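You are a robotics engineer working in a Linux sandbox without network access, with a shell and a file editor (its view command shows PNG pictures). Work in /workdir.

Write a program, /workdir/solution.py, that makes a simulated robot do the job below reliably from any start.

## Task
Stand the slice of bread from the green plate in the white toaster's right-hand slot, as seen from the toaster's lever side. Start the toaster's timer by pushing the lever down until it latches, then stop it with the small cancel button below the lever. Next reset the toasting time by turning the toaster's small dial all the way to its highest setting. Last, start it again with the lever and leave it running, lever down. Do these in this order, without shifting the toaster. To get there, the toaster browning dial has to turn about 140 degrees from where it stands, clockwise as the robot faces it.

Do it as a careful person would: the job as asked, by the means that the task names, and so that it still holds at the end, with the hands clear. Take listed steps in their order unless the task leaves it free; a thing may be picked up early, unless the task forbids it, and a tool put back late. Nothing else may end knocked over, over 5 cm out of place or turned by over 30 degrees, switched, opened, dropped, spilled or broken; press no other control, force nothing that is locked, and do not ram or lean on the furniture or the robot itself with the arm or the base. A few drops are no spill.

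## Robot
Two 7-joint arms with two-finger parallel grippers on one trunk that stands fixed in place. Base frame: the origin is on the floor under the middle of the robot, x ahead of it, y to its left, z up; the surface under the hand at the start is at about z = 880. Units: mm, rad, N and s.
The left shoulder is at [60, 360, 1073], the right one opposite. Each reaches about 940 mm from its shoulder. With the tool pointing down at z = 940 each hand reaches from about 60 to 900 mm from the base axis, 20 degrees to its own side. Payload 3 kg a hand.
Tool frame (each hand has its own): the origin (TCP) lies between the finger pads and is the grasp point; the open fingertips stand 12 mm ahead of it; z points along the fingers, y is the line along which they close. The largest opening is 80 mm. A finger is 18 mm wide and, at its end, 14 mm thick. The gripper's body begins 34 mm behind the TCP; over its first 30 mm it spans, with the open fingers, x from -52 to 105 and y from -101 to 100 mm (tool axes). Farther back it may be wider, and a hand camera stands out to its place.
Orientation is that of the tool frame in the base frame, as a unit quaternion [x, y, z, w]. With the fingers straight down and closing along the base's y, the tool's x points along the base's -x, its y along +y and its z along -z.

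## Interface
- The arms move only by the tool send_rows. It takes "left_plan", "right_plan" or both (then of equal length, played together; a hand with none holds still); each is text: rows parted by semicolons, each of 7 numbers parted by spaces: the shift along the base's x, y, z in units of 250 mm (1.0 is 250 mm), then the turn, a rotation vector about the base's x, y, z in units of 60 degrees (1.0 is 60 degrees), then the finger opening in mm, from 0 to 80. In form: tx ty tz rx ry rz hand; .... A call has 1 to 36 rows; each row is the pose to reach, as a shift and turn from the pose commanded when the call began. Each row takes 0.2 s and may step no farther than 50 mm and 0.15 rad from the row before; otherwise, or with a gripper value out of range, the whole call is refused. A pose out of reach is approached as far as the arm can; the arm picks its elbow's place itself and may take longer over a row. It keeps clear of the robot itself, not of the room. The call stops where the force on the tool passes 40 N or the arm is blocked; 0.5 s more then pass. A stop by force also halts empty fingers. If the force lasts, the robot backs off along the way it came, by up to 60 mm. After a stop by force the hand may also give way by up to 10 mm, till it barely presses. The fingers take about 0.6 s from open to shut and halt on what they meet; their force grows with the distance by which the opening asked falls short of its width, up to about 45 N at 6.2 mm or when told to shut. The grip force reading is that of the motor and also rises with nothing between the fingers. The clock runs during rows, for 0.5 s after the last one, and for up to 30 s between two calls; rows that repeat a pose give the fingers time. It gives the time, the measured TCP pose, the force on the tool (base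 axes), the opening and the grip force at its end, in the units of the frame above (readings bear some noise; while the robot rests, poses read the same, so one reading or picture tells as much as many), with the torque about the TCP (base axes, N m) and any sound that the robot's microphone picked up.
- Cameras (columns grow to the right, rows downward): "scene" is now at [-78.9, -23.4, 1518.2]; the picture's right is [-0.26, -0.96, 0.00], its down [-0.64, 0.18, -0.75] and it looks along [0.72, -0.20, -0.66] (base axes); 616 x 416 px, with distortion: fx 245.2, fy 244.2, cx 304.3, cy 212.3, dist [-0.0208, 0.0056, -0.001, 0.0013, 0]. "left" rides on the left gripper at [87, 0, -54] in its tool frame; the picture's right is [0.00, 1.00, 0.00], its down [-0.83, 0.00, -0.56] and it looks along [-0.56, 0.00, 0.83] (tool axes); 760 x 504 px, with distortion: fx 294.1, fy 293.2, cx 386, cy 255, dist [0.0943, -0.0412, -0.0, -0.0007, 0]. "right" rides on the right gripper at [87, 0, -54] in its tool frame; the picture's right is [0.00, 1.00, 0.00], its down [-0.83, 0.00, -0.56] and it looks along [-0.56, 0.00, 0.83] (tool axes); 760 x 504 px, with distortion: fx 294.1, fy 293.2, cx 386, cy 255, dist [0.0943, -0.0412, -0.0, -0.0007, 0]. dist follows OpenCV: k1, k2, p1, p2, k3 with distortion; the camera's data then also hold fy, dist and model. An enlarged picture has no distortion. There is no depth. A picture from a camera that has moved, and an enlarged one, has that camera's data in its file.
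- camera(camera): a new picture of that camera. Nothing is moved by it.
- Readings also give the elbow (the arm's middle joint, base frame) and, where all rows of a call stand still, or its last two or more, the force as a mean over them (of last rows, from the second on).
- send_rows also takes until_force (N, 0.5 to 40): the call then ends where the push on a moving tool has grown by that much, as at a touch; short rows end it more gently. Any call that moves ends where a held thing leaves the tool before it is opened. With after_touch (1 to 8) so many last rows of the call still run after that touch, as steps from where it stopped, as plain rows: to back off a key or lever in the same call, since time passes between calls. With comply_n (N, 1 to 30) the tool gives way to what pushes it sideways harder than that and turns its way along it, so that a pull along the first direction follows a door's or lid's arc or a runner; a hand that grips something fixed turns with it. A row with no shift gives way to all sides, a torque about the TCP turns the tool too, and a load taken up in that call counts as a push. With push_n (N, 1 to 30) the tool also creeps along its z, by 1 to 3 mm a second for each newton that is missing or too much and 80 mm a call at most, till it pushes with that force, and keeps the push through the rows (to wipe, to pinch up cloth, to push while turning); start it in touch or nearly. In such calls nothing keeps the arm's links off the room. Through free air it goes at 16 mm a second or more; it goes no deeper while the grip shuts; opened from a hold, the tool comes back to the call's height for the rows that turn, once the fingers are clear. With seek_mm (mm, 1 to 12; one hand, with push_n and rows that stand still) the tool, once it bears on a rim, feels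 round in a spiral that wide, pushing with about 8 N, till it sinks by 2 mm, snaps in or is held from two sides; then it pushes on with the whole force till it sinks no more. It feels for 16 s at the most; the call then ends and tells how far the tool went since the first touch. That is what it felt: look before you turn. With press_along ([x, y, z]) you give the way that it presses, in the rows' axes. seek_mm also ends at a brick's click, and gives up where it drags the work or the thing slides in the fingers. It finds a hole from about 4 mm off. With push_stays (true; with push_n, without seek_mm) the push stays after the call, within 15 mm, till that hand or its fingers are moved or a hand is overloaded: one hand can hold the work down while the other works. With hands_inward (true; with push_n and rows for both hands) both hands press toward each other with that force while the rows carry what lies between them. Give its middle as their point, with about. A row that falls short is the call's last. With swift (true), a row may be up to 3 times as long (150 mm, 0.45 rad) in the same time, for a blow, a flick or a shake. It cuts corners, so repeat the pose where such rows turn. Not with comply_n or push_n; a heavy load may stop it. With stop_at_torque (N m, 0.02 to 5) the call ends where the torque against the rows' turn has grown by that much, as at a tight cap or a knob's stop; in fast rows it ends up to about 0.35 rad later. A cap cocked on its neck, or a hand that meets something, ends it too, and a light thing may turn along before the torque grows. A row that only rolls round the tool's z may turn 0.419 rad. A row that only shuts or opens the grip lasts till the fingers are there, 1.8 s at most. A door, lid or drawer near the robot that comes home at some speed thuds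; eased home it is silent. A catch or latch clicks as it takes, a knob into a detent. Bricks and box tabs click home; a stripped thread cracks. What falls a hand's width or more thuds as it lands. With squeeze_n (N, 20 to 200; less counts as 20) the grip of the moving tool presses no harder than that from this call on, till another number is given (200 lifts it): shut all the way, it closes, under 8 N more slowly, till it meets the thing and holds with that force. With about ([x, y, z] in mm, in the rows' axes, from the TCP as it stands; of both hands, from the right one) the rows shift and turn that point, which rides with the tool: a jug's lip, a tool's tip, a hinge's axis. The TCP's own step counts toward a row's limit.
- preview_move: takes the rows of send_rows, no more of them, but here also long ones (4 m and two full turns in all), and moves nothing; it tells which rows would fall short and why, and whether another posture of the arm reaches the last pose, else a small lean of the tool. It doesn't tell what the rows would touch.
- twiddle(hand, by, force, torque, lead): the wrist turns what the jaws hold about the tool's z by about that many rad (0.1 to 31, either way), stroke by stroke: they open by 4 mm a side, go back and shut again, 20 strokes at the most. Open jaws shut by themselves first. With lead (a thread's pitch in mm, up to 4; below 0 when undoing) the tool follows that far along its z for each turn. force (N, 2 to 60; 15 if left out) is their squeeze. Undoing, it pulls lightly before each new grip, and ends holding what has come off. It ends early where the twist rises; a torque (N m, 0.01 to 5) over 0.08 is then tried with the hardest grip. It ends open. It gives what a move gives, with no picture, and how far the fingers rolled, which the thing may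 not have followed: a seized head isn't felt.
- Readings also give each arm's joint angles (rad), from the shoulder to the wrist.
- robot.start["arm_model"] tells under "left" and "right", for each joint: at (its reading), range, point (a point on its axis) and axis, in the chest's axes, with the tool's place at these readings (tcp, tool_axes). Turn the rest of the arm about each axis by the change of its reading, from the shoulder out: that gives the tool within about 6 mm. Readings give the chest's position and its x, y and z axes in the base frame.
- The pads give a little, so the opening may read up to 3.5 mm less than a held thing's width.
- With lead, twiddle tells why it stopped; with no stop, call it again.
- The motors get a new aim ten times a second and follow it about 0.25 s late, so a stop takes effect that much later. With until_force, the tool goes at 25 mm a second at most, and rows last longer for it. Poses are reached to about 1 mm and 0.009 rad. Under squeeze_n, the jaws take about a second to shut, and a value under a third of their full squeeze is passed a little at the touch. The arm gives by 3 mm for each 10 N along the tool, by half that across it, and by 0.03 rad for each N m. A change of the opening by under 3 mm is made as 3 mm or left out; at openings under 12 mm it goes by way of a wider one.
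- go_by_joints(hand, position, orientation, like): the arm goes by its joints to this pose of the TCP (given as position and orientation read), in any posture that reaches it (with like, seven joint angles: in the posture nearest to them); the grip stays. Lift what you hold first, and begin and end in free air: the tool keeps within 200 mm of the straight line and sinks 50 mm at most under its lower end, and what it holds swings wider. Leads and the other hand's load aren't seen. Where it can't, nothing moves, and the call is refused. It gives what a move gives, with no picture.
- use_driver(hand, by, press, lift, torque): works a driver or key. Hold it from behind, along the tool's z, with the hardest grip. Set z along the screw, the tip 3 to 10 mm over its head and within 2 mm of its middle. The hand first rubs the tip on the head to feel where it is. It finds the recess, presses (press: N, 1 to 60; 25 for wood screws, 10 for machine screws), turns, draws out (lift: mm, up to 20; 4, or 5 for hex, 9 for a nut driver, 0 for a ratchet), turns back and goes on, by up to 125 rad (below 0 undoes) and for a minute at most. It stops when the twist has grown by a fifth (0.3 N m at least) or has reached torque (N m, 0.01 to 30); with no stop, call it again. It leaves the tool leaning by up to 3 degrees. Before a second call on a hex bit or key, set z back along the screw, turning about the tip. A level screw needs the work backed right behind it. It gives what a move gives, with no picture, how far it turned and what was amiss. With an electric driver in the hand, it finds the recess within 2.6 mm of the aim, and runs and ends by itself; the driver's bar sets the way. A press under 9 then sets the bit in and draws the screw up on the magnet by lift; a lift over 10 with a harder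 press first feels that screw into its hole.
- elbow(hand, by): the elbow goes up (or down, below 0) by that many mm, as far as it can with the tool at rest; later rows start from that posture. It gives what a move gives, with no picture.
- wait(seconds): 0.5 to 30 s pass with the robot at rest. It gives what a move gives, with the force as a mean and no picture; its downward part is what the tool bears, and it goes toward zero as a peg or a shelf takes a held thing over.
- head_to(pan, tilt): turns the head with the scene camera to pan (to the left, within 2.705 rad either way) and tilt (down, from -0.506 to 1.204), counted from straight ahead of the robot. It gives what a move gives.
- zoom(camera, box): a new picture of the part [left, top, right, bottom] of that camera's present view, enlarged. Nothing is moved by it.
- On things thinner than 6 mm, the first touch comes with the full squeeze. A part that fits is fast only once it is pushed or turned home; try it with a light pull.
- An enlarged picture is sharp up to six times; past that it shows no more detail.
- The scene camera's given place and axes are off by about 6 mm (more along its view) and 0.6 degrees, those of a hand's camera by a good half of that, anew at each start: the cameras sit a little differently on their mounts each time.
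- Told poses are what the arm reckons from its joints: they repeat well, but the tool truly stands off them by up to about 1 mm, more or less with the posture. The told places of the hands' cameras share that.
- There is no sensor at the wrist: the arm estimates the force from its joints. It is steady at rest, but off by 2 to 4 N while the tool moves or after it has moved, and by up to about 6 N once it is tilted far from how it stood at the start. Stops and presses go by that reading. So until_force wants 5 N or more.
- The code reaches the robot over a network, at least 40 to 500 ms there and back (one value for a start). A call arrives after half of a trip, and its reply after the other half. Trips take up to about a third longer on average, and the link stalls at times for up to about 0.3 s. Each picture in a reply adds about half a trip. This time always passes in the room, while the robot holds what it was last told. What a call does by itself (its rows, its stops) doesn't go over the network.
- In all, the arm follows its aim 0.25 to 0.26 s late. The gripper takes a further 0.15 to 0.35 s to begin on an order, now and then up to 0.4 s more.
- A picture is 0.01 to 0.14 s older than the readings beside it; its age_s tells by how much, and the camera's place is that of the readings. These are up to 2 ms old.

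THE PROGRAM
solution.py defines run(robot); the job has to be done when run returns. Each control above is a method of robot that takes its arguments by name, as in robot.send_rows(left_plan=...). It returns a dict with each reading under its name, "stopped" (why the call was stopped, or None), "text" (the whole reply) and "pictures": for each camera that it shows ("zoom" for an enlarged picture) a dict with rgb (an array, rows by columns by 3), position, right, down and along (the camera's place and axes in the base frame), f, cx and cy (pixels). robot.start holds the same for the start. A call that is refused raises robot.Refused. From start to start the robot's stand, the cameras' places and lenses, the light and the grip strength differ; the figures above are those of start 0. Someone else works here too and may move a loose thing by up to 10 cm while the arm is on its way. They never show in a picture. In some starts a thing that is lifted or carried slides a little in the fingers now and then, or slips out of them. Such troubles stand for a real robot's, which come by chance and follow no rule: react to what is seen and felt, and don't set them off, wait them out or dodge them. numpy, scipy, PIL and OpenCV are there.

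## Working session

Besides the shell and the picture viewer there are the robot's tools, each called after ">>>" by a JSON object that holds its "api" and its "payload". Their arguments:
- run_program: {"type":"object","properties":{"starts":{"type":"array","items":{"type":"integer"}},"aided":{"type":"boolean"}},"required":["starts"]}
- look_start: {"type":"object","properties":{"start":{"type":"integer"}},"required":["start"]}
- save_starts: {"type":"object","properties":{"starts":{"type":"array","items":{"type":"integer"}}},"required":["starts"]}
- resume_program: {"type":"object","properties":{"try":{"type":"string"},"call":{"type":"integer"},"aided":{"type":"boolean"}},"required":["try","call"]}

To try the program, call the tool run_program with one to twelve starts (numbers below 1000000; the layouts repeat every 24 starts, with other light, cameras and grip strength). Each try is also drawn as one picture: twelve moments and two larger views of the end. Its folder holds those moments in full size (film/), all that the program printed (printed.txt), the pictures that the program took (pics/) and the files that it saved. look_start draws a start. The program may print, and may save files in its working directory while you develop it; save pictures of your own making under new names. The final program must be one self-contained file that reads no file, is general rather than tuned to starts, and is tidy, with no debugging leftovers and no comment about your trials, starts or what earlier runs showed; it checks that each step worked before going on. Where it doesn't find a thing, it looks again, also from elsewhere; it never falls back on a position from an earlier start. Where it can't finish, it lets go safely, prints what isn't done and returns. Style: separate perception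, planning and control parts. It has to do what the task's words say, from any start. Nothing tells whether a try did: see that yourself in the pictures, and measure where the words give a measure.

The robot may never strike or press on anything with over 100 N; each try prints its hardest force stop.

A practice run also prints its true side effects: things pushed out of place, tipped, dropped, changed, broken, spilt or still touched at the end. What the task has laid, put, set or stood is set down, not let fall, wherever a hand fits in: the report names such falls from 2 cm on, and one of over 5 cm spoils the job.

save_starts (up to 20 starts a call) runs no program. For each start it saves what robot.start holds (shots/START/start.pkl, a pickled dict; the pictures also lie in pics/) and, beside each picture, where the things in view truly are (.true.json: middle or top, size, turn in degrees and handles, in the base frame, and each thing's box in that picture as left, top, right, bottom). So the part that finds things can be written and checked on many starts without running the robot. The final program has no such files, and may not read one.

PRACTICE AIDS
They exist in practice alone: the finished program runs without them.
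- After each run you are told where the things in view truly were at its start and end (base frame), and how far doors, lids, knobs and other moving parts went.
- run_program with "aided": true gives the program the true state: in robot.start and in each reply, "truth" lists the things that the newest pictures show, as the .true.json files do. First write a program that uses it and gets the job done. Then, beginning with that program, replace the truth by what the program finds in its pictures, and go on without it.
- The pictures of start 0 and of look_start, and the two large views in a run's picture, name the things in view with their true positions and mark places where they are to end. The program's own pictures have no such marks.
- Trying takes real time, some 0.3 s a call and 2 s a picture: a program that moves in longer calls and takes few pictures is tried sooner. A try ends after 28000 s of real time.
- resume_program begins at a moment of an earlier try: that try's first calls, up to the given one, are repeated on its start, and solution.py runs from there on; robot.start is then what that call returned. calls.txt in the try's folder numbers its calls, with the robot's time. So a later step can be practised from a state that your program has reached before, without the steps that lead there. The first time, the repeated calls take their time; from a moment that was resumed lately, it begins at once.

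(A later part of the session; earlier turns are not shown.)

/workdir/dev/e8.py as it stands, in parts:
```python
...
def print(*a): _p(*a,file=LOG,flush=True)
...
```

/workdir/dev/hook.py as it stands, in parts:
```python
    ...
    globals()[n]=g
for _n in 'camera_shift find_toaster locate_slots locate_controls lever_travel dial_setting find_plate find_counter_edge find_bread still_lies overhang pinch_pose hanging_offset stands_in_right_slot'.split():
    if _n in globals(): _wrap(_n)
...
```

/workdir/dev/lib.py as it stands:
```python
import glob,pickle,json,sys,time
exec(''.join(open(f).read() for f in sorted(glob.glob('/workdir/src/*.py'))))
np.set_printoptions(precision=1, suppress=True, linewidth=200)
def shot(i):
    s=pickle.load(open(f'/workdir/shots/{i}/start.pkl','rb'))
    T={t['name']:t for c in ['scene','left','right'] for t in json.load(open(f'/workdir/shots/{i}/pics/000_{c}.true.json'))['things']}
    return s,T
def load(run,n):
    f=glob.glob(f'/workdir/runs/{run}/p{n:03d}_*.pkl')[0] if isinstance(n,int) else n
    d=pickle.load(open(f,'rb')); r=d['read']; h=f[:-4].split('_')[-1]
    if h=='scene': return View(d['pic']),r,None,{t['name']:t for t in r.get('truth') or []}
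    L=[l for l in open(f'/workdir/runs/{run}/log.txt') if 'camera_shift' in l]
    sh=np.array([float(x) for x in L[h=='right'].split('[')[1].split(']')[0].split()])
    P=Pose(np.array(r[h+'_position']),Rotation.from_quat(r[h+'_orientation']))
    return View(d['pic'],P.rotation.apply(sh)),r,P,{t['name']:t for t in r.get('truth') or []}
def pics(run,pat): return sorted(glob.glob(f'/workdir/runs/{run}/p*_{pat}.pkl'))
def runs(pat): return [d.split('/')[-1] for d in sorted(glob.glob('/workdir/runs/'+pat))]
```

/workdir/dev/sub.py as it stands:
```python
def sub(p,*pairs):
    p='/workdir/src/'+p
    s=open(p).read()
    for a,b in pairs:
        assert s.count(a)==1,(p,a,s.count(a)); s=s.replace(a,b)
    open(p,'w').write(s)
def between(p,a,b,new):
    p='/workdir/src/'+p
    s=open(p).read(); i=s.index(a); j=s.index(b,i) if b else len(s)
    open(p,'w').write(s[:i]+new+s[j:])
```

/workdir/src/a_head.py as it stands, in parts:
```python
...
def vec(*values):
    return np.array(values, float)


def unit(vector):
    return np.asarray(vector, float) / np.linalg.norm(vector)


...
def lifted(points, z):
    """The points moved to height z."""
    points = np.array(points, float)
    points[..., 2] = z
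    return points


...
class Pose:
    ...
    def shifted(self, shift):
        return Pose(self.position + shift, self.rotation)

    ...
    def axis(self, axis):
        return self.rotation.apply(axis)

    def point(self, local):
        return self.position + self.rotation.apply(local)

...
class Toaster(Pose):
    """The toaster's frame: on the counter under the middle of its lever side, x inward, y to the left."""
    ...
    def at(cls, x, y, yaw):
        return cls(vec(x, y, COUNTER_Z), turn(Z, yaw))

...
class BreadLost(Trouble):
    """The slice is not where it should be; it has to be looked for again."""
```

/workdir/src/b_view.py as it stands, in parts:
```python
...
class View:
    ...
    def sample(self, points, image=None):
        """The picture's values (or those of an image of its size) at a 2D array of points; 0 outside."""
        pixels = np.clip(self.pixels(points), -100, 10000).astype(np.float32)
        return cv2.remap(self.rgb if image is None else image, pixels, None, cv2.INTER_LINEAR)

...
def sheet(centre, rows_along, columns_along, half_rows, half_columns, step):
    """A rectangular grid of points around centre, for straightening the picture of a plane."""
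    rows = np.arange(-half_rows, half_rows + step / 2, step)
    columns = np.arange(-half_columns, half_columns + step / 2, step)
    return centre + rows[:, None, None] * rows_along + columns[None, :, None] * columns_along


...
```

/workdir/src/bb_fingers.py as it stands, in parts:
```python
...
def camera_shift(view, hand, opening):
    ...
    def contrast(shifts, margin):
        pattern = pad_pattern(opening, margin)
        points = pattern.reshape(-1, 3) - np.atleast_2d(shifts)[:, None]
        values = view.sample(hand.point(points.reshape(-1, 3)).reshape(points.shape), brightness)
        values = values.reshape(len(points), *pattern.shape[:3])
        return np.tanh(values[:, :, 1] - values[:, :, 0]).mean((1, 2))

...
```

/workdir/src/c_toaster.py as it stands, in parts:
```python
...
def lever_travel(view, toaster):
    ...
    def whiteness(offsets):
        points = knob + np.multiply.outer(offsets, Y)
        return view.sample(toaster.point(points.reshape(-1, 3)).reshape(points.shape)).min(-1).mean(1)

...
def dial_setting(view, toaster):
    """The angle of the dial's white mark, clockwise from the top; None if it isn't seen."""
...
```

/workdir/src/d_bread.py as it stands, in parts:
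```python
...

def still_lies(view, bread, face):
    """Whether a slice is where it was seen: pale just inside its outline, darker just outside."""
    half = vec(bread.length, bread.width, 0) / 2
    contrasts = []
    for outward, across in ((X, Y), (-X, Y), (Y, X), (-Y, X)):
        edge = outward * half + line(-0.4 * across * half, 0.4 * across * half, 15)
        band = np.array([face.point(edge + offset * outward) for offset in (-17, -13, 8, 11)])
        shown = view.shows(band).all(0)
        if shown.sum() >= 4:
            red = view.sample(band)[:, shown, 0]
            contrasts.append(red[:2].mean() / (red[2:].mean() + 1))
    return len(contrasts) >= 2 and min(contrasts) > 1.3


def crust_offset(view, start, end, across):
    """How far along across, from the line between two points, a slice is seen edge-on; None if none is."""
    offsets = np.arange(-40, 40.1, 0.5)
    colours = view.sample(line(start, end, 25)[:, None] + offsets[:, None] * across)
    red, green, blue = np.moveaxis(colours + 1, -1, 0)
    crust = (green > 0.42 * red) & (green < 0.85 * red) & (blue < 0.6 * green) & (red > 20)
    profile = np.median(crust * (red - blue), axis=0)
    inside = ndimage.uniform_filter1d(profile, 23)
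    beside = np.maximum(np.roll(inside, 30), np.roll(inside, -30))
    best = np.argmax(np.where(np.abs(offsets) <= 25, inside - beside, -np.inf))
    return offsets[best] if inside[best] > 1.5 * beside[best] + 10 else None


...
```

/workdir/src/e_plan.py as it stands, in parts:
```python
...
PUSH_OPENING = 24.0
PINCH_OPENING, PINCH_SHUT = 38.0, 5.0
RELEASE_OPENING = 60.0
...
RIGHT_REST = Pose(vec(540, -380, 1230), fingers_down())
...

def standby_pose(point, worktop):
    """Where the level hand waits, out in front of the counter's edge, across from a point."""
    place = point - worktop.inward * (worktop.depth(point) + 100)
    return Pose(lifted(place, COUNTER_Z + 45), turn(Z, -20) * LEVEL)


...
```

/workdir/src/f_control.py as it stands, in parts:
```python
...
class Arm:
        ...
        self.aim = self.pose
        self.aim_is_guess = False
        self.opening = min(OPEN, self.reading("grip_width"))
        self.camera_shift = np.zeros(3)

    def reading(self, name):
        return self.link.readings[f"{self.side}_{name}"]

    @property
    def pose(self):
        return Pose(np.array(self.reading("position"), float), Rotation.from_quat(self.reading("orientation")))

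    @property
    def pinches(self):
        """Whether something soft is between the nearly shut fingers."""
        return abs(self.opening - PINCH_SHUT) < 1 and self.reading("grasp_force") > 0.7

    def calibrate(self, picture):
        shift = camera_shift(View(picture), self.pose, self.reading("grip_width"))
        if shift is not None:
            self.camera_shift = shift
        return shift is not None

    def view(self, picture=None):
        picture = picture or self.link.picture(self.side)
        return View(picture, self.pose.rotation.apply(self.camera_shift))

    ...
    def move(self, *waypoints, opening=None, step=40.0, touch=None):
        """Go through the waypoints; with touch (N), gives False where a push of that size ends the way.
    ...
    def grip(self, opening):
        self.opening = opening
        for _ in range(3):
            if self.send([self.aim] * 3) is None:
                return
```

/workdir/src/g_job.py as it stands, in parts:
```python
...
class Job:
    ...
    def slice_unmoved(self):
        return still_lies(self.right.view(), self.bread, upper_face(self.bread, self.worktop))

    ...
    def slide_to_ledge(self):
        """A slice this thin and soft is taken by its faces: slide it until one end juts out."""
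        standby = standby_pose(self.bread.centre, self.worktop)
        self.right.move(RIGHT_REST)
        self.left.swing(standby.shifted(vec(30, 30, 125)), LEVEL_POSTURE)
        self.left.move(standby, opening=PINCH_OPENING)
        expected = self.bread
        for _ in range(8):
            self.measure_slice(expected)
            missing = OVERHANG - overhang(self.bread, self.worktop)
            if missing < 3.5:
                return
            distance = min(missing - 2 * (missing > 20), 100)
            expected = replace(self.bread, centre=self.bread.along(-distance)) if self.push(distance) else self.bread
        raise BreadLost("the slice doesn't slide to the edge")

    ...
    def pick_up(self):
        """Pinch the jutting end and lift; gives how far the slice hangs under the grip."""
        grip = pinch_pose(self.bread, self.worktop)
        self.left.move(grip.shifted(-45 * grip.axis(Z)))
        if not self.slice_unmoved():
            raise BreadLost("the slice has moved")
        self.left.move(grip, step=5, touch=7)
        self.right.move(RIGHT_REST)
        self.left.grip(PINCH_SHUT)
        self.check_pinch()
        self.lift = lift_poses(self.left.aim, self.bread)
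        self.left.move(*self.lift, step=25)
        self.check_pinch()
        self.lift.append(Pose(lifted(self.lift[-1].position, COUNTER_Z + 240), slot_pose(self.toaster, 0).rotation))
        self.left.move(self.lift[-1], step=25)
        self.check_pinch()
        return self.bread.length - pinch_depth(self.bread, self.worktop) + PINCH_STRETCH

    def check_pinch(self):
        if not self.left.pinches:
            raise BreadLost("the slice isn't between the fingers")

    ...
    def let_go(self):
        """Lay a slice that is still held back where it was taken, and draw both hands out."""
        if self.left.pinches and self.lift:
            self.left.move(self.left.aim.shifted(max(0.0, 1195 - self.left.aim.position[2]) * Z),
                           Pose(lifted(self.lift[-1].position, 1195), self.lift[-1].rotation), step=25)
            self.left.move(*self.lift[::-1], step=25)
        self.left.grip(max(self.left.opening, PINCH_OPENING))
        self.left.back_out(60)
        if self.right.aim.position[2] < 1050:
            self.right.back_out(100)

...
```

```bash
cd /workdir/dev; python - <<'E'
from sub import *
sub('d_bread.py',
('''def still_lies(view, bread, face):
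    """Whether a slice is where it was seen: pale just inside its outline, darker just outside."""''',
'''def still_lies(view, bread, face):
    """Whether a slice is where it was seen: pale just inside its far and side edges, darker just outside."""'''),
('((X, Y), (-X, Y), (Y, X), (-Y, X))','((X, Y), (Y, X), (-Y, X))'),
('''def crust_offset(''','''def hides_pads(view, hand):
    """Whether something bread-coloured hides the black pads of the nearly shut fingers from the hand's camera."""
    pads = sheet(vec(9, 0, 3), Z, Y, 6, 10, 1.0)
    red, _, blue = np.moveaxis(view.sample(hand.point(pads[:, np.abs(pads[0, :, 1]) > 4])), -1, 0)
    return np.mean(red - blue > 45) > 0.3


def crust_offset('''),
('''np.array([face.point(edge + offset * outward) for offset in (-17, -13, 8, 11)])''',
 '''face.point(edge + np.multiply.outer((-17, -13, 8, 11), outward)[:, None])'''))
sub('a_head.py',('''        return self.position + self.rotation.apply(local)''','''        return self.position + local @ self.rotation.as_matrix().T'''))
sub('bb_fingers.py',('hand.point(points.reshape(-1, 3)).reshape(points.shape)','hand.point(points)'))
sub('c_toaster.py',('toaster.point(points.reshape(-1, 3)).reshape(points.shape)','toaster.point(points)'))
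sub('e_plan.py',
('PINCH_OPENING, PINCH_SHUT = 38.0, 5.0','SCOOP_OPENING, PINCH_OPENING, PINCH_SHUT = 52.0, 36.0, 5.0'),
('''def standby_pose''','''def scoop_pose(grip, back):
    """On the way to the grip, low enough for the lower finger to pass under an end that droops."""
    return grip.shifted(-back * unit(lifted(grip.axis(Z), 0)) - 7 * Z)


def standby_pose'''))
between('f_control.py','    @property\n    def pinches','    def calibrate','')
sub('g_job.py',
('self.left.move(standby, opening=PINCH_OPENING)','self.left.move(standby, opening=SCOOP_OPENING)'),
('missing < 3.5','missing < 5'),('min(missing - 2 * (missing > 20), 100)','min(missing, 100)'),
('''        self.left.move(grip.shifted(-45 * grip.axis(Z)))
        if not self.slice_unmoved():
            raise BreadLost("the slice has moved")
        self.left.move(grip, step=5, touch=7)
        self.right.move(RIGHT_REST)
''','''        self.left.move(scoop_pose(grip, 45))
        self.check_unmoved()
        self.left.move(scoop_pose(grip, 11), step=5, touch=7)
        self.left.move(grip, opening=PINCH_OPENING, step=3, touch=7)
        self.check_unmoved()
        self.right.move(RIGHT_REST)
'''),
('''    def check_pinch(self):
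        if not self.left.pinches:
''','''    def check_unmoved(self):
        if not self.slice_unmoved():
            raise BreadLost("the slice has moved")

    def holds_slice(self):
        """Bread pushes back so softly that a low grip force alone doesn't mean that the fingers are empty."""
        return self.left.opening == PINCH_SHUT and (self.left.reading("grasp_force") > 1.0
                                                    or hides_pads(self.left.view(), self.left.pose))

    def check_pinch(self):
        if not self.holds_slice():
'''),
('if self.left.pinches and self.lift:','if self.lift and self.holds_slice():'))
s=open('hook.py').read().replace('hanging_offset stands','hides_pads hanging_offset stands'); open('hook.py','w').write(s)
E
cd ..; ./mk.sh; cat > dev/sm.sh <<'E'
#!/bin/bash
# compact digest of runs
for r in /workdir/runs/$1; do echo "== $(basename $r) calls $(grep -c '^[0-9]' $r/log.txt)"
echo " oh: $(grep 'overhang' $r/log.txt | awk '{printf "%.0f\n",$3}' | uniq | tr '\n' ' ') lies: $(grep still_lies $r/log.txt | awk '{printf "%s",substr($3,1,1)}') F: $(grep -o ' w [4-6]\.[0-9] [0-9.]*' $r/log.txt | awk '{printf "%s ",$3}') pads: $(grep hides_pads $r/log.txt | awk '{printf "%s",substr($3,1,1)}')"
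echo " off: $(grep hanging_off $r/log.txt | awk '{printf "%s ",$3}') lever: $(grep lever_travel $r/log.txt | awk '{printf "%.2f ",$3}') dial: $(grep dial_setting $r/log.txt | awk '{printf "%s ",$3}') heard: $(grep -o 'heard: .*' $r/log.txt | awk '{printf "%s ",$2}') slots: $(grep locate_slots $r/log.txt | cut -c27- | tr '\n' ';')"
grep -h "reach\|40 N\|blocked\|Trace" $r/log.txt | cut -c1-200
grep "bread" $r/log.txt | grep "unmoved\|steady\|insert" | sed -e "s/.*('bread', \([-0-9]*\).0, \([-0-9]*\).0, \([-0-9]*\).0.*/\1,\2,\3/" | uniq | tr '\n' ' '; echo
done
E
chmod +x dev/sm.sh
```

```text
1213 solution.py
```

>>> {"api": "run_program", "payload": {"starts": [16,19,20,21], "aided": true}}

```text
start 16: the program ran to its end; ended at 168 s after 103 calls; force stops 0; side effects: none; picture: runs/018_start16/film.png
truly, at the start (base frame, mm): slice of bread middle [516.0, -110.0, 898.0]; toaster lever middle [771.0, 60.0, 1006.0], slid to -0.0 (shut 0.0, open 76.0); toaster cancel button middle [665.0, 90.0, 918.0], slid to -0.0 (shut 0.0, open 2.0); toaster browning dial middle [662.0, 30.0, 918.0], turned to 100.0 degrees (shut 0.0, open 250.0); little oven temperature dial middle [633.0, 269.0, 1072.0], turned to -0.0 degrees (shut 0.0, open 270.0); little oven timer dial middle [633.0, 269.0, 974.0], turned to 0.0 degrees (shut 0.0, open 270.0); little oven door middle [647.0, 489.0, 1023.0], turned to -0.0 degrees (shut 0.0, open 88.0); painted plate middle [515.0, -110.0, 892.0], turned 90.0 degrees; milk feeding bottle middle [630.0, -300.0, 939.0], turned -90.0 degrees; clove drawer middle [941.0, -64.0, 1332.0], slid to -0.0 (shut 0.0, open 105.0); yoghurt milk glass middle [675.0, -219.0, 911.0], turned 90.0 degrees
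truly, at the end (base frame, mm): toaster lever middle [771.0, 59.0, 931.0], slid to 75.4 (shut 0.0, open 76.0); toaster cancel button middle [665.0, 88.0, 918.0], slid to -0.0 (shut 0.0, open 2.0); toaster browning dial middle [662.0, 28.0, 918.0], turned to 250.0 degrees (shut 0.0, open 250.0); little oven temperature dial middle [633.0, 269.0, 1072.0], turned to -0.0 degrees (shut 0.0, open 270.0); little oven timer dial middle [633.0, 269.0, 974.0], turned to 0.0 degrees (shut 0.0, open 270.0); painted plate middle [515.0, -110.0, 892.0], turned 90.0 degrees; milk feeding bottle middle [630.0, -300.0, 939.0], turned -90.0 degrees; toaster middle [802.0, 59.0, 975.0], turned -89.0 degrees; lamb cube middle [520.0, -388.0, 902.0], turned 110.0 degrees; lamb cube middle [520.0, -432.0, 902.0], turned 90.0 degrees; lamb cube middle [480.0, -410.0, 902.0], turned 130.0 degrees; painted plate middle [505.0, -410.0, 892.0], turned 90.0 degrees; yoghurt milk glass middle [675.0, -219.0, 911.0], turned 90.0 degrees; fennel drawer middle [941.0, -364.0, 1332.0], slid to -0.0 (shut 0.0, open 105.0); yoghurt maker cover middle [840.0, -210.0, 994.0], turned -90.0 degrees; yoghurt maker button middle [741.0, -210.0, 896.0], slid to -0.0 (shut 0.0, open 3.0)
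truly, parts that move: toaster lever slides from 0 (shut) to 76 (open) mm: -0 at the start, -0 to 75.5 on the way, 75.4 at the end; toaster cancel button slides from 0 (shut) to 2 (open) mm: -0 at the start, -0 to 1.5 on the way, -0 at the end; toaster browning dial turns from 0 (shut) to 250 (open) degrees: 100 at the start, 100 to 250 on the way, 250 at the end; little oven temperature dial turns from 0 (shut) to 270 (open) degrees: -0 at the start, -0 to -0 on the way, -0 at the end; little oven timer dial turns from 0 (shut) to 270 (open) degrees: 0 at the start, 0 to 0 on the way, 0 at the end; little oven door turns from 0 (shut) to 88 (open) degrees: -0 at the start, -0 to -0 on the way, -0 at the end; clove drawer slides from 0 (shut) to 105 (open) mm: -0 at the start, -0 to -0 on the way, -0 at the end; fennel drawer slides from 0 (shut) to 105 (open) mm: -0 at the start, -0 to -0 on the way, -0 at the end
Done: the slice is in the right slot and the toaster runs at its highest setting.

start 19: the program ran to its end; ended at 211 s after 103 calls; force stops 0; side effects: none; picture: runs/018_start19/film.png
truly, at the start (base frame, mm): slice of bread middle [516.0, -110.0, 898.0]; toaster lever middle [771.0, 60.0, 1006.0], slid to -0.0 (shut 0.0, open 76.0); toaster cancel button middle [665.0, 90.0, 918.0], slid to -0.0 (shut 0.0, open 2.0); toaster browning dial middle [662.0, 30.0, 918.0], turned to 100.0 degrees (shut 0.0, open 250.0); little oven temperature dial middle [633.0, 269.0, 1072.0], turned to -0.0 degrees (shut 0.0, open 270.0); little oven timer dial middle [633.0, 269.0, 974.0], turned to 0.0 degrees (shut 0.0, open 270.0); little oven door middle [647.0, 489.0, 1023.0], turned to -0.0 degrees (shut 0.0, open 88.0);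 milk feeding bottle middle [630.0, -300.0, 939.0], turned -90.0 degrees; painted plate middle [515.0, -110.0, 892.0], turned 90.0 degrees; yoghurt milk glass middle [675.0, -219.0, 911.0], turned 90.0 degrees; yoghurt maker cover middle [840.0, -210.0, 994.0], turned -90.0 degrees; yoghurt maker button middle [741.0, -210.0, 896.0], slid to -0.0 (shut 0.0, open 3.0); lamb cube middle [520.0, -388.0, 902.0], turned 110.0 degrees; saffron drawer middle [941.0, 36.0, 1332.0], slid to -0.0 (shut 0.0, open 105.0); toaster middle [802.0, 60.0, 975.0], turned -90.0 degrees; lamb cube middle [480.0, -410.0, 902.0], turned 130.0 degrees
truly, at the end (base frame, mm): toaster lever middle [771.0, 60.0, 931.0], slid to 75.4 (shut 0.0, open 76.0); toaster cancel button middle [665.0, 90.0, 918.0], slid to -0.0 (shut 0.0, open 2.0); toaster browning dial middle [662.0, 30.0, 918.0], turned to 250.0 degrees (shut 0.0, open 250.0); little oven temperature dial middle [633.0, 269.0, 1072.0], turned to -0.0 degrees (shut 0.0, open 270.0); little oven timer dial middle [633.0, 269.0, 974.0], turned to 0.0 degrees (shut 0.0, open 270.0); painted plate middle [515.0, -110.0, 892.0], turned 90.0 degrees; milk feeding bottle middle [630.0, -300.0, 939.0], turned -90.0 degrees; toaster middle [802.0, 60.0, 975.0], turned -90.0 degrees; lamb cube middle [520.0, -388.0, 902.0], turned 110.0 degrees; lamb cube middle [520.0, -432.0, 902.0], turned 90.0 degrees; lamb cube middle [480.0, -410.0, 902.0], turned 130.0 degrees; painted plate middle [505.0, -410.0, 892.0], turned 90.0 degrees; yoghurt milk glass middle [675.0, -219.0, 911.0], turned 90.0 degrees; fennel drawer middle [941.0, -364.0, 1332.0], slid to -0.0 (shut 0.0, open 105.0); yoghurt maker cover middle [840.0, -210.0, 994.0], turned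 -90.0 degrees; mastic drawer middle [941.0, -464.0, 1332.0], slid to -0.0 (shut 0.0, open 105.0)
truly, parts that move: toaster lever slides from 0 (shut) to 76 (open) mm: -0 at the start, -0 to 75.5 on the way, 75.4 at the end; toaster cancel button slides from 0 (shut) to 2 (open) mm: -0 at the start, -0 to 2 on the way, -0 at the end; toaster browning dial turns from 0 (shut) to 250 (open) degrees: 100 at the start, 100 to 250 on the way, 250 at the end; little oven temperature dial turns from 0 (shut) to 270 (open) degrees: -0 at the start, -0 to -0 on the way, -0 at the end; little oven timer dial turns from 0 (shut) to 270 (open) degrees: 0 at the start, 0 to 0 on the way, 0 at the end; little oven door turns from 0 (shut) to 88 (open) degrees: -0 at the start, -0 to -0 on the way, -0 at the end; yoghurt maker button slides from 0 (shut) to 3 (open) mm: -0 at the start, -0 to -0 on the way, -0 at the end; saffron drawer slides from 0 (shut) to 105 (open) mm: -0 at the start, -0 to -0 on the way, -0 at the end
Done: the slice is in the right slot and the toaster runs at its highest setting.

start 20: the program ran to its end; ended at 173 s after 104 calls; force stops 0; side effects: none; picture: runs/018_start20/film.png
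truly, at the start (base frame, mm): slice of bread middle [516.0, -110.0, 898.0]; toaster lever middle [771.0, 60.0, 1006.0], slid to -0.0 (shut 0.0, open 76.0); toaster cancel button middle [665.0, 90.0, 918.0], slid to -0.0 (shut 0.0, open 2.0); toaster browning dial middle [662.0, 30.0, 918.0], turned to 100.0 degrees (shut 0.0, open 250.0); little oven temperature dial middle [633.0, 269.0, 1072.0], turned to -0.0 degrees (shut 0.0, open 270.0); little oven timer dial middle [633.0, 269.0, 974.0], turned to 0.0 degrees (shut 0.0, open 270.0); milk feeding bottle middle [630.0, -300.0, 939.0], turned -90.0 degrees; thyme drawer middle [941.0, -264.0, 1332.0], slid to -0.0 (shut 0.0, open 105.0); bay drawer middle [941.0, -164.0, 1332.0], slid to -0.0 (shut 0.0, open 105.0); little oven door middle [647.0, 489.0, 1023.0], turned to -0.0 degrees (shut 0.0, open 88.0); yoghurt milk glass middle [675.0, -219.0, 911.0], turned 90.0 degrees; nigella drawer middle [941.0, -264.0, 1432.0], slid to 0.0 (shut 0.0, open 105.0); yoghurt maker cover middle [840.0, -210.0, 994.0], turned -90.0 degrees; lamb cube middle [520.0, -388.0, 902.0], turned 110.0 degrees; fenugreek drawer middle [941.0, -164.0, 1432.0], slid to 0.0 (shut 0.0, open 105.0); toaster middle [802.0, 60.0, 975.0], turned -90.0 degrees
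truly, at the end (base frame, mm): toaster lever middle [771.0, 59.0, 931.0], slid to 75.4 (shut 0.0, open 76.0); toaster cancel button middle [665.0, 89.0, 918.0], slid to -0.0 (shut 0.0, open 2.0); toaster browning dial middle [662.0, 29.0, 918.0], turned to 250.0 degrees (shut 0.0, open 250.0); little oven timer dial middle [633.0, 269.0, 974.0], turned to 0.0 degrees (shut 0.0, open 270.0); painted plate middle [515.0, -110.0, 892.0], turned 90.0 degrees; milk feeding bottle middle [630.0, -300.0, 939.0], turned -90.0 degrees; toaster middle [802.0, 59.0, 975.0], turned -90.0 degrees; lamb cube middle [520.0, -388.0, 902.0], turned 110.0 degrees; lamb cube middle [520.0, -432.0, 902.0], turned 90.0 degrees; lamb cube middle [480.0, -410.0, 902.0], turned 130.0 degrees; painted plate middle [505.0, -410.0, 892.0], turned 90.0 degrees; yoghurt milk glass middle [675.0, -219.0, 911.0], turned 90.0 degrees; fennel drawer middle [941.0, -364.0, 1332.0], slid to -0.0 (shut 0.0, open 105.0); yoghurt maker cover middle [840.0, -210.0, 994.0], turned -90.0 degrees; yoghurt maker button middle [741.0, -210.0, 896.0], slid to -0.0 (shut 0.0, open 3.0); mastic drawer middle [941.0, -464.0, 1332.0], slid to -0.0 (shut 0.0, open 105.0)
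truly, parts that move: toaster lever slides from 0 (shut) to 76 (open) mm: -0 at the start, -0 to 75.5 on the way, 75.4 at the end; toaster cancel button slides from 0 (shut) to 2 (open) mm: -0 at the start, -0 to 1.6 on the way, -0 at the end; toaster browning dial turns from 0 (shut) to 250 (open) degrees: 100 at the start, 100 to 250 on the way, 250 at the end; little oven temperature dial turns from 0 (shut) to 270 (open) degrees: -0 at the start, -0 to -0 on the way, -0 at the end; little oven timer dial turns from 0 (shut) to 270 (open) degrees: 0 at the start, 0 to 0 on the way, 0 at the end; thyme drawer slides from 0 (shut) to 105 (open) mm: -0 at the start, -0 to -0 on the way, -0 at the end; bay drawer slides from 0 (shut) to 105 (open) mm: -0 at the start, -0 to -0 on the way, -0 at the end; little oven door turns from 0 (shut) to 88 (open) degrees: -0 at the start, -0 to -0 on the way, -0 at the end
Done: the slice is in the right slot and the toaster runs at its highest setting.

start 21: the program ran to its end; ended at 165 s after 103 calls; force stops 0; side effects: none; picture: runs/018_start21/film.png
truly, at the start (base frame, mm): slice of bread middle [516.0, -109.0, 898.0]; toaster lever middle [771.0, 60.0, 1006.0], slid to -0.0 (shut 0.0, open 76.0); toaster cancel button middle [665.0, 90.0, 918.0], slid to -0.0 (shut 0.0, open 2.0); toaster browning dial middle [662.0, 30.0, 918.0], turned to 100.0 degrees (shut 0.0, open 250.0); little oven temperature dial middle [633.0, 269.0, 1072.0], turned to -0.0 degrees (shut 0.0, open 270.0); little oven timer dial middle [633.0, 269.0, 974.0], turned to 0.0 degrees (shut 0.0, open 270.0); bay drawer middle [941.0, -164.0, 1332.0], slid to -0.0 (shut 0.0, open 105.0); yoghurt maker cover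 middle [840.0, -210.0, 994.0], turned -90.0 degrees; milk feeding bottle middle [630.0, -300.0, 939.0], turned -90.0 degrees; clove drawer middle [941.0, -64.0, 1332.0], slid to -0.0 (shut 0.0, open 105.0); little oven door middle [647.0, 489.0, 1023.0], turned to -0.0 degrees (shut 0.0, open 88.0); yoghurt milk glass middle [675.0, -219.0, 911.0], turned 90.0 degrees; fenugreek drawer middle [941.0, -164.0, 1432.0], slid to 0.0 (shut 0.0, open 105.0); yoghurt maker button middle [741.0, -210.0, 896.0], slid to -0.0 (shut 0.0, open 3.0); fennel drawer middle [941.0, -364.0, 1332.0], slid to -0.0 (shut 0.0, open 105.0); painted plate middle [515.0, -110.0, 892.0], turned 90.0 degrees
truly, at the end (base frame, mm): toaster lever middle [771.0, 60.0, 931.0], slid to 75.4 (shut 0.0, open 76.0); toaster cancel button middle [665.0, 90.0, 918.0], slid to -0.0 (shut 0.0, open 2.0); toaster browning dial middle [661.0, 30.0, 918.0], turned to 250.0 degrees (shut 0.0, open 250.0); little oven temperature dial middle [633.0, 269.0, 1072.0], turned to -0.0 degrees (shut 0.0, open 270.0); little oven timer dial middle [633.0, 269.0, 974.0], turned to 0.0 degrees (shut 0.0, open 270.0); painted plate middle [515.0, -110.0, 892.0], turned 90.0 degrees; milk feeding bottle middle [630.0, -300.0, 939.0], turned -90.0 degrees; toaster middle [802.0, 60.0, 975.0], turned -90.0 degrees; lamb cube middle [520.0, -388.0, 902.0], turned 110.0 degrees; lamb cube middle [520.0, -432.0, 902.0], turned 90.0 degrees; lamb cube middle [480.0, -410.0, 902.0], turned 130.0 degrees; painted plate middle [505.0, -410.0, 892.0], turned 90.0 degrees; yoghurt milk glass middle [675.0, -219.0, 911.0], turned 90.0 degrees; fennel drawer middle [941.0, -364.0, 1332.0], slid to -0.0 (shut 0.0, open 105.0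); yoghurt maker cover middle [840.0, -210.0, 994.0], turned -90.0 degrees; mastic drawer middle [941.0, -464.0, 1332.0], slid to -0.0 (shut 0.0, open 105.0)
truly, parts that move: toaster lever slides from 0 (shut) to 76 (open) mm: -0 at the start, -0 to 75.5 on the way, 75.4 at the end; toaster cancel button slides from 0 (shut) to 2 (open) mm: -0 at the start, -0 to 2 on the way, -0 at the end; toaster browning dial turns from 0 (shut) to 250 (open) degrees: 100 at the start, 100 to 250 on the way, 250 at the end; little oven temperature dial turns from 0 (shut) to 270 (open) degrees: -0 at the start, -0 to -0 on the way, -0 at the end; little oven timer dial turns from 0 (shut) to 270 (open) degrees: 0 at the start, 0 to 0 on the way, 0 at the end; bay drawer slides from 0 (shut) to 105 (open) mm: -0 at the start, -0 to -0 on the way, -0 at the end; clove drawer slides from 0 (shut) to 105 (open) mm: -0 at the start, -0 to -0 on the way, -0 at the end; little oven door turns from 0 (shut) to 88 (open) degrees: -0 at the start, -0 to -0 on the way, -0 at the end
Done: the slice is in the right slot and the toaster runs at its highest setting.
```

```bash
cd /workdir; dev/sm.sh '018*'; grep "dial" runs/018_start16/log.txt | cut -c1-200 | sed -e 's/send left//'; grep "^[0-9]* *\(lever_is\|read_dial\|follow_toaster\) camera" runs/018_start16/log.txt | cut -c1-130
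```

```text
== 018_start16 calls 103
 oh: -54 29  lies: TTT F: 4.1 3.1 2.9 1.9 2.7 2.1 2.7 1.8  pads: 
 off: -0.5 0.0 -1.0  lever: 1.01 0.04 1.01  dial: 93.0 254.0  heard: pop, click click click  slots: [666.9  59.2] -0.2;[667.5  60.6] -1.0;[667.1  60.2] -0.8;
516,-110,898 432,-124,906 791,31,1140 792,30,1055 792,31,1055 
== 018_start19 calls 103
 oh: -53 29  lies: TTT F: 4.2 3.3 2.4 2.5 2.4 2.8 2.3 2.6  pads: 
 off: -1.5 -2.5 -1.5  lever: 1.03 0.05 1.03  dial: 101.0 254.0  heard: pop, click click click  slots: [664.8  60.5] 0.1;[665.5  60.2] 0.1;[665.5  61.7] -0.8;
516,-110,898 432,-124,906 789,32,1140 789,32,1055 
== 018_start20 calls 104
 oh: -53 29  lies: TTT F: 4.2 3.4 2.8 2.7 2.1 2.8 2.5 2.7  pads: 
 off: -4.0 -1.5 -3.0 -3.5  lever: 1.05 0.09 1.07  dial: 105.0 247.0  heard: pop, click click click  slots: [664.8  58.3] -0.0;[665.5  59.1] -1.1;[663.9  59. ] -0.6;
516,-110,898 432,-124,906 790,30,1140 790,32,1139 790,31,1139 790,30,1054 790,31,1055 
== 018_start21 calls 103
 oh: -53 27  lies: TTT F: 4.1 2.6 2.4 2.8 2.2 2.6 2.0 2.3  pads: 
 off: -2.5 -4.0 -2.0  lever: 1.03 0.05 1.03  dial: 95.0 255.0  heard: pop, click click click  slots: [664.4  61.5] 0.0;[665.4  61.3] -0.4;[665.6  62.2] -0.4;
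516,-109,898 435,-124,906 788,33,1142 788,32,1142 789,33,1056 790,39,1054 
64 turn_dial elbo left 1 t 109.2 [578.3, 58.5, 992.0] F [-1.9, 1.5, -1.1] w 80.0 0.0  1198.0 [1.333, 1.634] -0.23
65 read_dial  4 t 110.6 [616.9, 27.6, 919.9] F [-1.9, 1.9, 0.0] w 34.4 0.1  1160.0 [1.29, 1.632] -0.22
66 read_dial camera left [('bread', 792.0, 38.0, 1053.0, ''), ('aster', 802.0, 60.0, 975.0, '')]
67 read_dial zoom left [('bread', 792.0, 38.0, 1053.0, ''), ('aster', 802.0, 60.0, 975.0, '')]
   > dial_setting 93.0
68 stroke_dial  9 t 113.3 [652.2, 28.8, 920.4] F [-0.6, 2.1, -0.4] w 34.4 0.0  1121.9 [1.086, 1.663] -0.27
69 stroke_dial  3 t 115.2 [652.0, 29.4, 920.1] F [-2.1, 3.6, -1.0] w 23.3 16.9  1122.0 [1.084, 1.663] -0.21
70 stroke_dial  5 t 116.8 [651.9, 28.0, 920.1] F [-0.8, 3.2, -1.4] w 23.3 17.4  1173.0 [1.417, 1.457] 0.01
71 stroke_dial  3 t 118.4 [651.8, 27.7, 920.5] F [-2.1, 1.1, -0.7] w 34.4 0.0  1173.8 [1.424, 1.456] -0.01
72 stroke_dial  4 t 119.8 [651.6, 28.3, 920.4] F [-3.5, 3.3, -1.4] w 34.4 0.0  1124.2 [1.075, 1.676] -0.31
73 stroke_dial  3 t 121.9 [651.8, 28.5, 920.3] F [-3.2, 2.4, -0.6] w 23.3 18.0  1124.2 [1.075, 1.676] -0.21
74 stroke_dial  5 t 123.5 [651.7, 27.6, 920.3] F [-1.7, 2.4, 2.0] w 23.1 17.2  heard: click 1172.9 [1.421, 1.45] -0.2
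75 stroke_dial  3 t 125.1 [651.7, 27.7, 920.4] F [-1.0, 0.0, 1.7] w 34.2 0.0  1172.9 [1.428, 1.457] -0.09
76 stroke_dial  4 t 126.5 [651.8, 28.4, 921.1] F [-1.6, 2.0, -1.7] w 34.2 0.0  1123.0 [1.08, 1.672] -0.2
77 stroke_dial  3 t 128.5 [651.9, 28.7, 920.8] F [-2.7, 2.3, -1.1] w 23.3 17.4  1123.9 [1.08, 1.67] -0.25
78 stroke_dial  5 t 130.1 [651.6, 27.3, 920.6] F [-3.3, 1.1, -0.2] w 23.3 17.2  1177.2 [1.417, 1.463] 0.04
79 stroke_dial  3 t 131.7 [651.6, 27.3, 920.6] F [-2.7, 1.2, -0.9] w 34.2 0.1  1177.2 [1.417, 1.463] 0.04
80 stroke_dial  4 t 133.3 [651.4, 29.0, 921.0] F [-1.2, 2.9, -1.0] w 34.2 0.0  1123.0 [1.079, 1.663] -0.36
81 stroke_dial  3 t 135.6 [651.2, 28.8, 920.8] F [-1.4, 2.1, -1.2] w 23.1 18.0  1123.0 [1.077, 1.663] -0.33
82 stroke_dial  5 t 137.2 [651.1, 27.2, 921.0] F [-6.4, 1.3, -0.8] w 23.1 17.0  heard: click 1176.0 [1.417, 1.459] -0.22
83 stroke_dial  3 t 138.6 [651.9, 26.9, 920.9] F [-2.5, 0.3, -2.1] w 34.0 0.0  1176.0 [1.415, 1.457] -0.11
84 stroke_dial  4 t 140.1 [651.2, 28.8, 920.6] F [-0.4, 1.4, -1.2] w 34.0 0.0  1124.0 [1.075, 1.669] -0.2
85 stroke_dial  3 t 142.2 [651.2, 28.6, 920.7] F [-0.9, 1.6, -1.4] w 23.1 17.7  1124.0 [1.075, 1.667] -0.2
86 stroke_dial  5 t 143.8 [650.9, 27.1, 920.9] F [-2.6, -1.9, 0.4] w 23.1 17.2  1177.2 [1.408, 1.461] -0.22
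87 stroke_dial  3 t 145.4 [651.2, 27.5, 920.8] F [-2.3, -2.1, -0.8] w 34.0 0.0  1177.2 [1.412, 1.463] 0.05
88 stroke_dial  4 t 146.8 [651.4, 27.6, 921.3] F [-1.1, 2.0, -0.2] w 34.0 0.2  1128.0 [1.068, 1.679] -0.27
89 stroke_dial  3 t 148.8 [651.9, 28.3, 920.7] F [-1.7, 1.7, -1.0] w 23.3 17.3  1127.9 [1.068, 1.679] -0.22
90 stroke_dial  5 t 150.5 [651.6, 27.2, 920.6] F [-2.4, 0.8, 1.3] w 23.1 17.0  heard: click 1175.7 [1.414, 1.461] -0.37
91 stroke_dial  3 t 151.9 [651.6, 27.2, 920.6] F [-1.6, 0.5, 0.9] w 34.0 0.0  1175.7 [1.415, 1.461] -0.24
92 stroke_dial  1 t 152.7 [629.9, 27.8, 924.3] F [-2.3, -0.3, 0.9] w 34.0 0.0  1186.0 [1.431, 1.499] -0.15
93 read_dial  3 t 154.0 [616.9, 28.3, 920.4] F [-1.1, -0.8, -2.3] w 34.0 0.1  1164.0 [1.271, 1.641] 0.01
94 read_dial camera left [('bread', 793.0, 37.0, 1053.0, ''), ('aster', 802.0, 59.0, 975.0, '')]
95 read_dial zoom left [('bread', 793.0, 37.0, 1053.0, ''), ('aster', 802.0, 59.0, 975.0, '')]
   > dial_setting 254.0
96 turn_dial  4 t 155.8 [577.9, 59.1, 992.1] F [-1.2, 1.1, -2.7] w 34.0 0.1  1202.0 [1.316, 1.634] -0.26
32 follow_toaster camera left [('bread', 636.0, 59.0, 1141.0, ''), ('aster', 802.0, 60.0, 975.0, '')]
44 follow_toaster camera left [('bread', 792.0, 31.0, 1055.0, ''), ('aster', 802.0, 60.0, 975.0, '')]
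58 lever_is camera left [('bread', 792.0, 35.0, 979.0, ''), ('aster', 802.0, 60.0, 975.0, '')]
63 lever_is camera left [('bread', 792.0, 38.0, 1053.0, ''), ('aster', 802.0, 60.0, 975.0, '')]
66 read_dial camera left [('bread', 792.0, 38.0, 1053.0, ''), ('aster', 802.0, 60.0, 975.0, '')]
94 read_dial camera left [('bread', 793.0, 37.0, 1053.0, ''), ('aster', 802.0, 59.0, 975.0, '')]
102 lever_is camera left [('bread', 793.0, 33.0, 979.0, ''), ('aster', 802.0, 59.0, 975.0, '')]
```

```bash
cd /workdir/dev; cat > t20.py <<'E'
from lib import *
def dial_mid(view, toaster):
    step, centre = 0.1, toaster.point(Toaster.DIAL)
    face = view.sample(sheet(centre, toaster.axis(Z), toaster.axis(-Y), 18, 18, step)).mean(-1)
    offsets = sheet(0 * X, X, Y, 18, 18, step)[..., :2]
    radius = np.linalg.norm(offsets, axis=-1)
    rim = np.sign(radius - Toaster.DIAL_RADIUS) * (np.abs(radius - Toaster.DIAL_RADIUS) < 1.5) / (radius + 1)
    match = cv2.filter2D(np.log(face + 15), -1, rim - rim.mean() * (rim != 0) / (rim != 0).mean())
    return offsets[np.unravel_index(np.argmax(np.where(radius < 4, match, -np.inf)), match.shape)],face
ims=[]
for run in runs('01[58]_*'):
    for f in pics(run,'read_dial_left'):
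        v,r,P,T=load(run,f)
        if v.lens.any(): continue
        d=T['toaster browning dial']; t=Toaster.at(667.5,60,0)
        m,face=dial_mid(v,t)
        print(run,'hand y',P.position[1],'seen y',round(30-m[1],1),'z',round(918+m[0],1),'true',d['centre'],d.get('now'),dial_setting(v,t))
        im=cv2.resize(np.clip((face[::-1]/face.max())**.6*255,0,255).astype(np.uint8),(240,240)); c=(int(120+m[1]*240/36),int(120-m[0]*240/36))
        im=cv2.cvtColor(im,cv2.COLOR_GRAY2BGR); cv2.circle(im,c,int(11.8*240/36),(0,255,0),1); cv2.circle(im,c,1,(0,0,255),2); ims.append(im)
while len(ims)%6: ims.append(ims[0]*0)
cv2.imwrite('../v/a.png',np.vstack([np.hstack(ims[i:i+6]) for i in range(0,len(ims),6)]))
E
python t20.py
```

```text
015_start14 hand y 29.2 seen y 29.1 z 916.6 true [662.0, 30.0, 918.0] 100.0 99.0
015_start14 hand y 28.7 seen y 30.1 z 916.2 true [662.0, 30.0, 918.0] 249.9 254.0
015_start16 hand y 29.0 seen y 30.3 z 917.0 true [662.0, 30.0, 918.0] 100.0 92.0
015_start16 hand y 29.3 seen y 29.4 z 917.1 true [662.0, 29.0, 918.0] 250.0 255.0
015_start17 hand y 29.9 seen y 30.4 z 916.9 true [662.0, 30.0, 918.0] 100.0 92.0
015_start17 hand y 29.5 seen y 30.3 z 916.9 true [662.0, 30.0, 918.0] 250.0 255.0
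018_start16 hand y 27.6 seen y 30.2 z 917.2 true [662.0, 30.0, 918.0] 100.0 93.0
018_start16 hand y 28.3 seen y 28.4 z 917.0 true [662.0, 28.0, 918.0] 249.9 255.0
018_start19 hand y 30.3 seen y 29.8 z 918.0 true [662.0, 30.0, 918.0] 100.0 101.0
018_start19 hand y 29.6 seen y 30.5 z 917.0 true [662.0, 30.0, 918.0] 250.0 255.0
018_start20 hand y 27.8 seen y 29.3 z 914.1 true [662.0, 30.0, 918.0] 100.0 104.0
018_start20 hand y 27.5 seen y 28.8 z 914.2 true [662.0, 29.0, 918.0] 250.0 245.0
018_start21 hand y 30.2 seen y 30.2 z 916.7 true [662.0, 30.0, 918.0] 100.0 94.0
018_start21 hand y 30.4 seen y 30.6 z 916.8 true [661.0, 30.0, 918.0] 250.0 255.0
```

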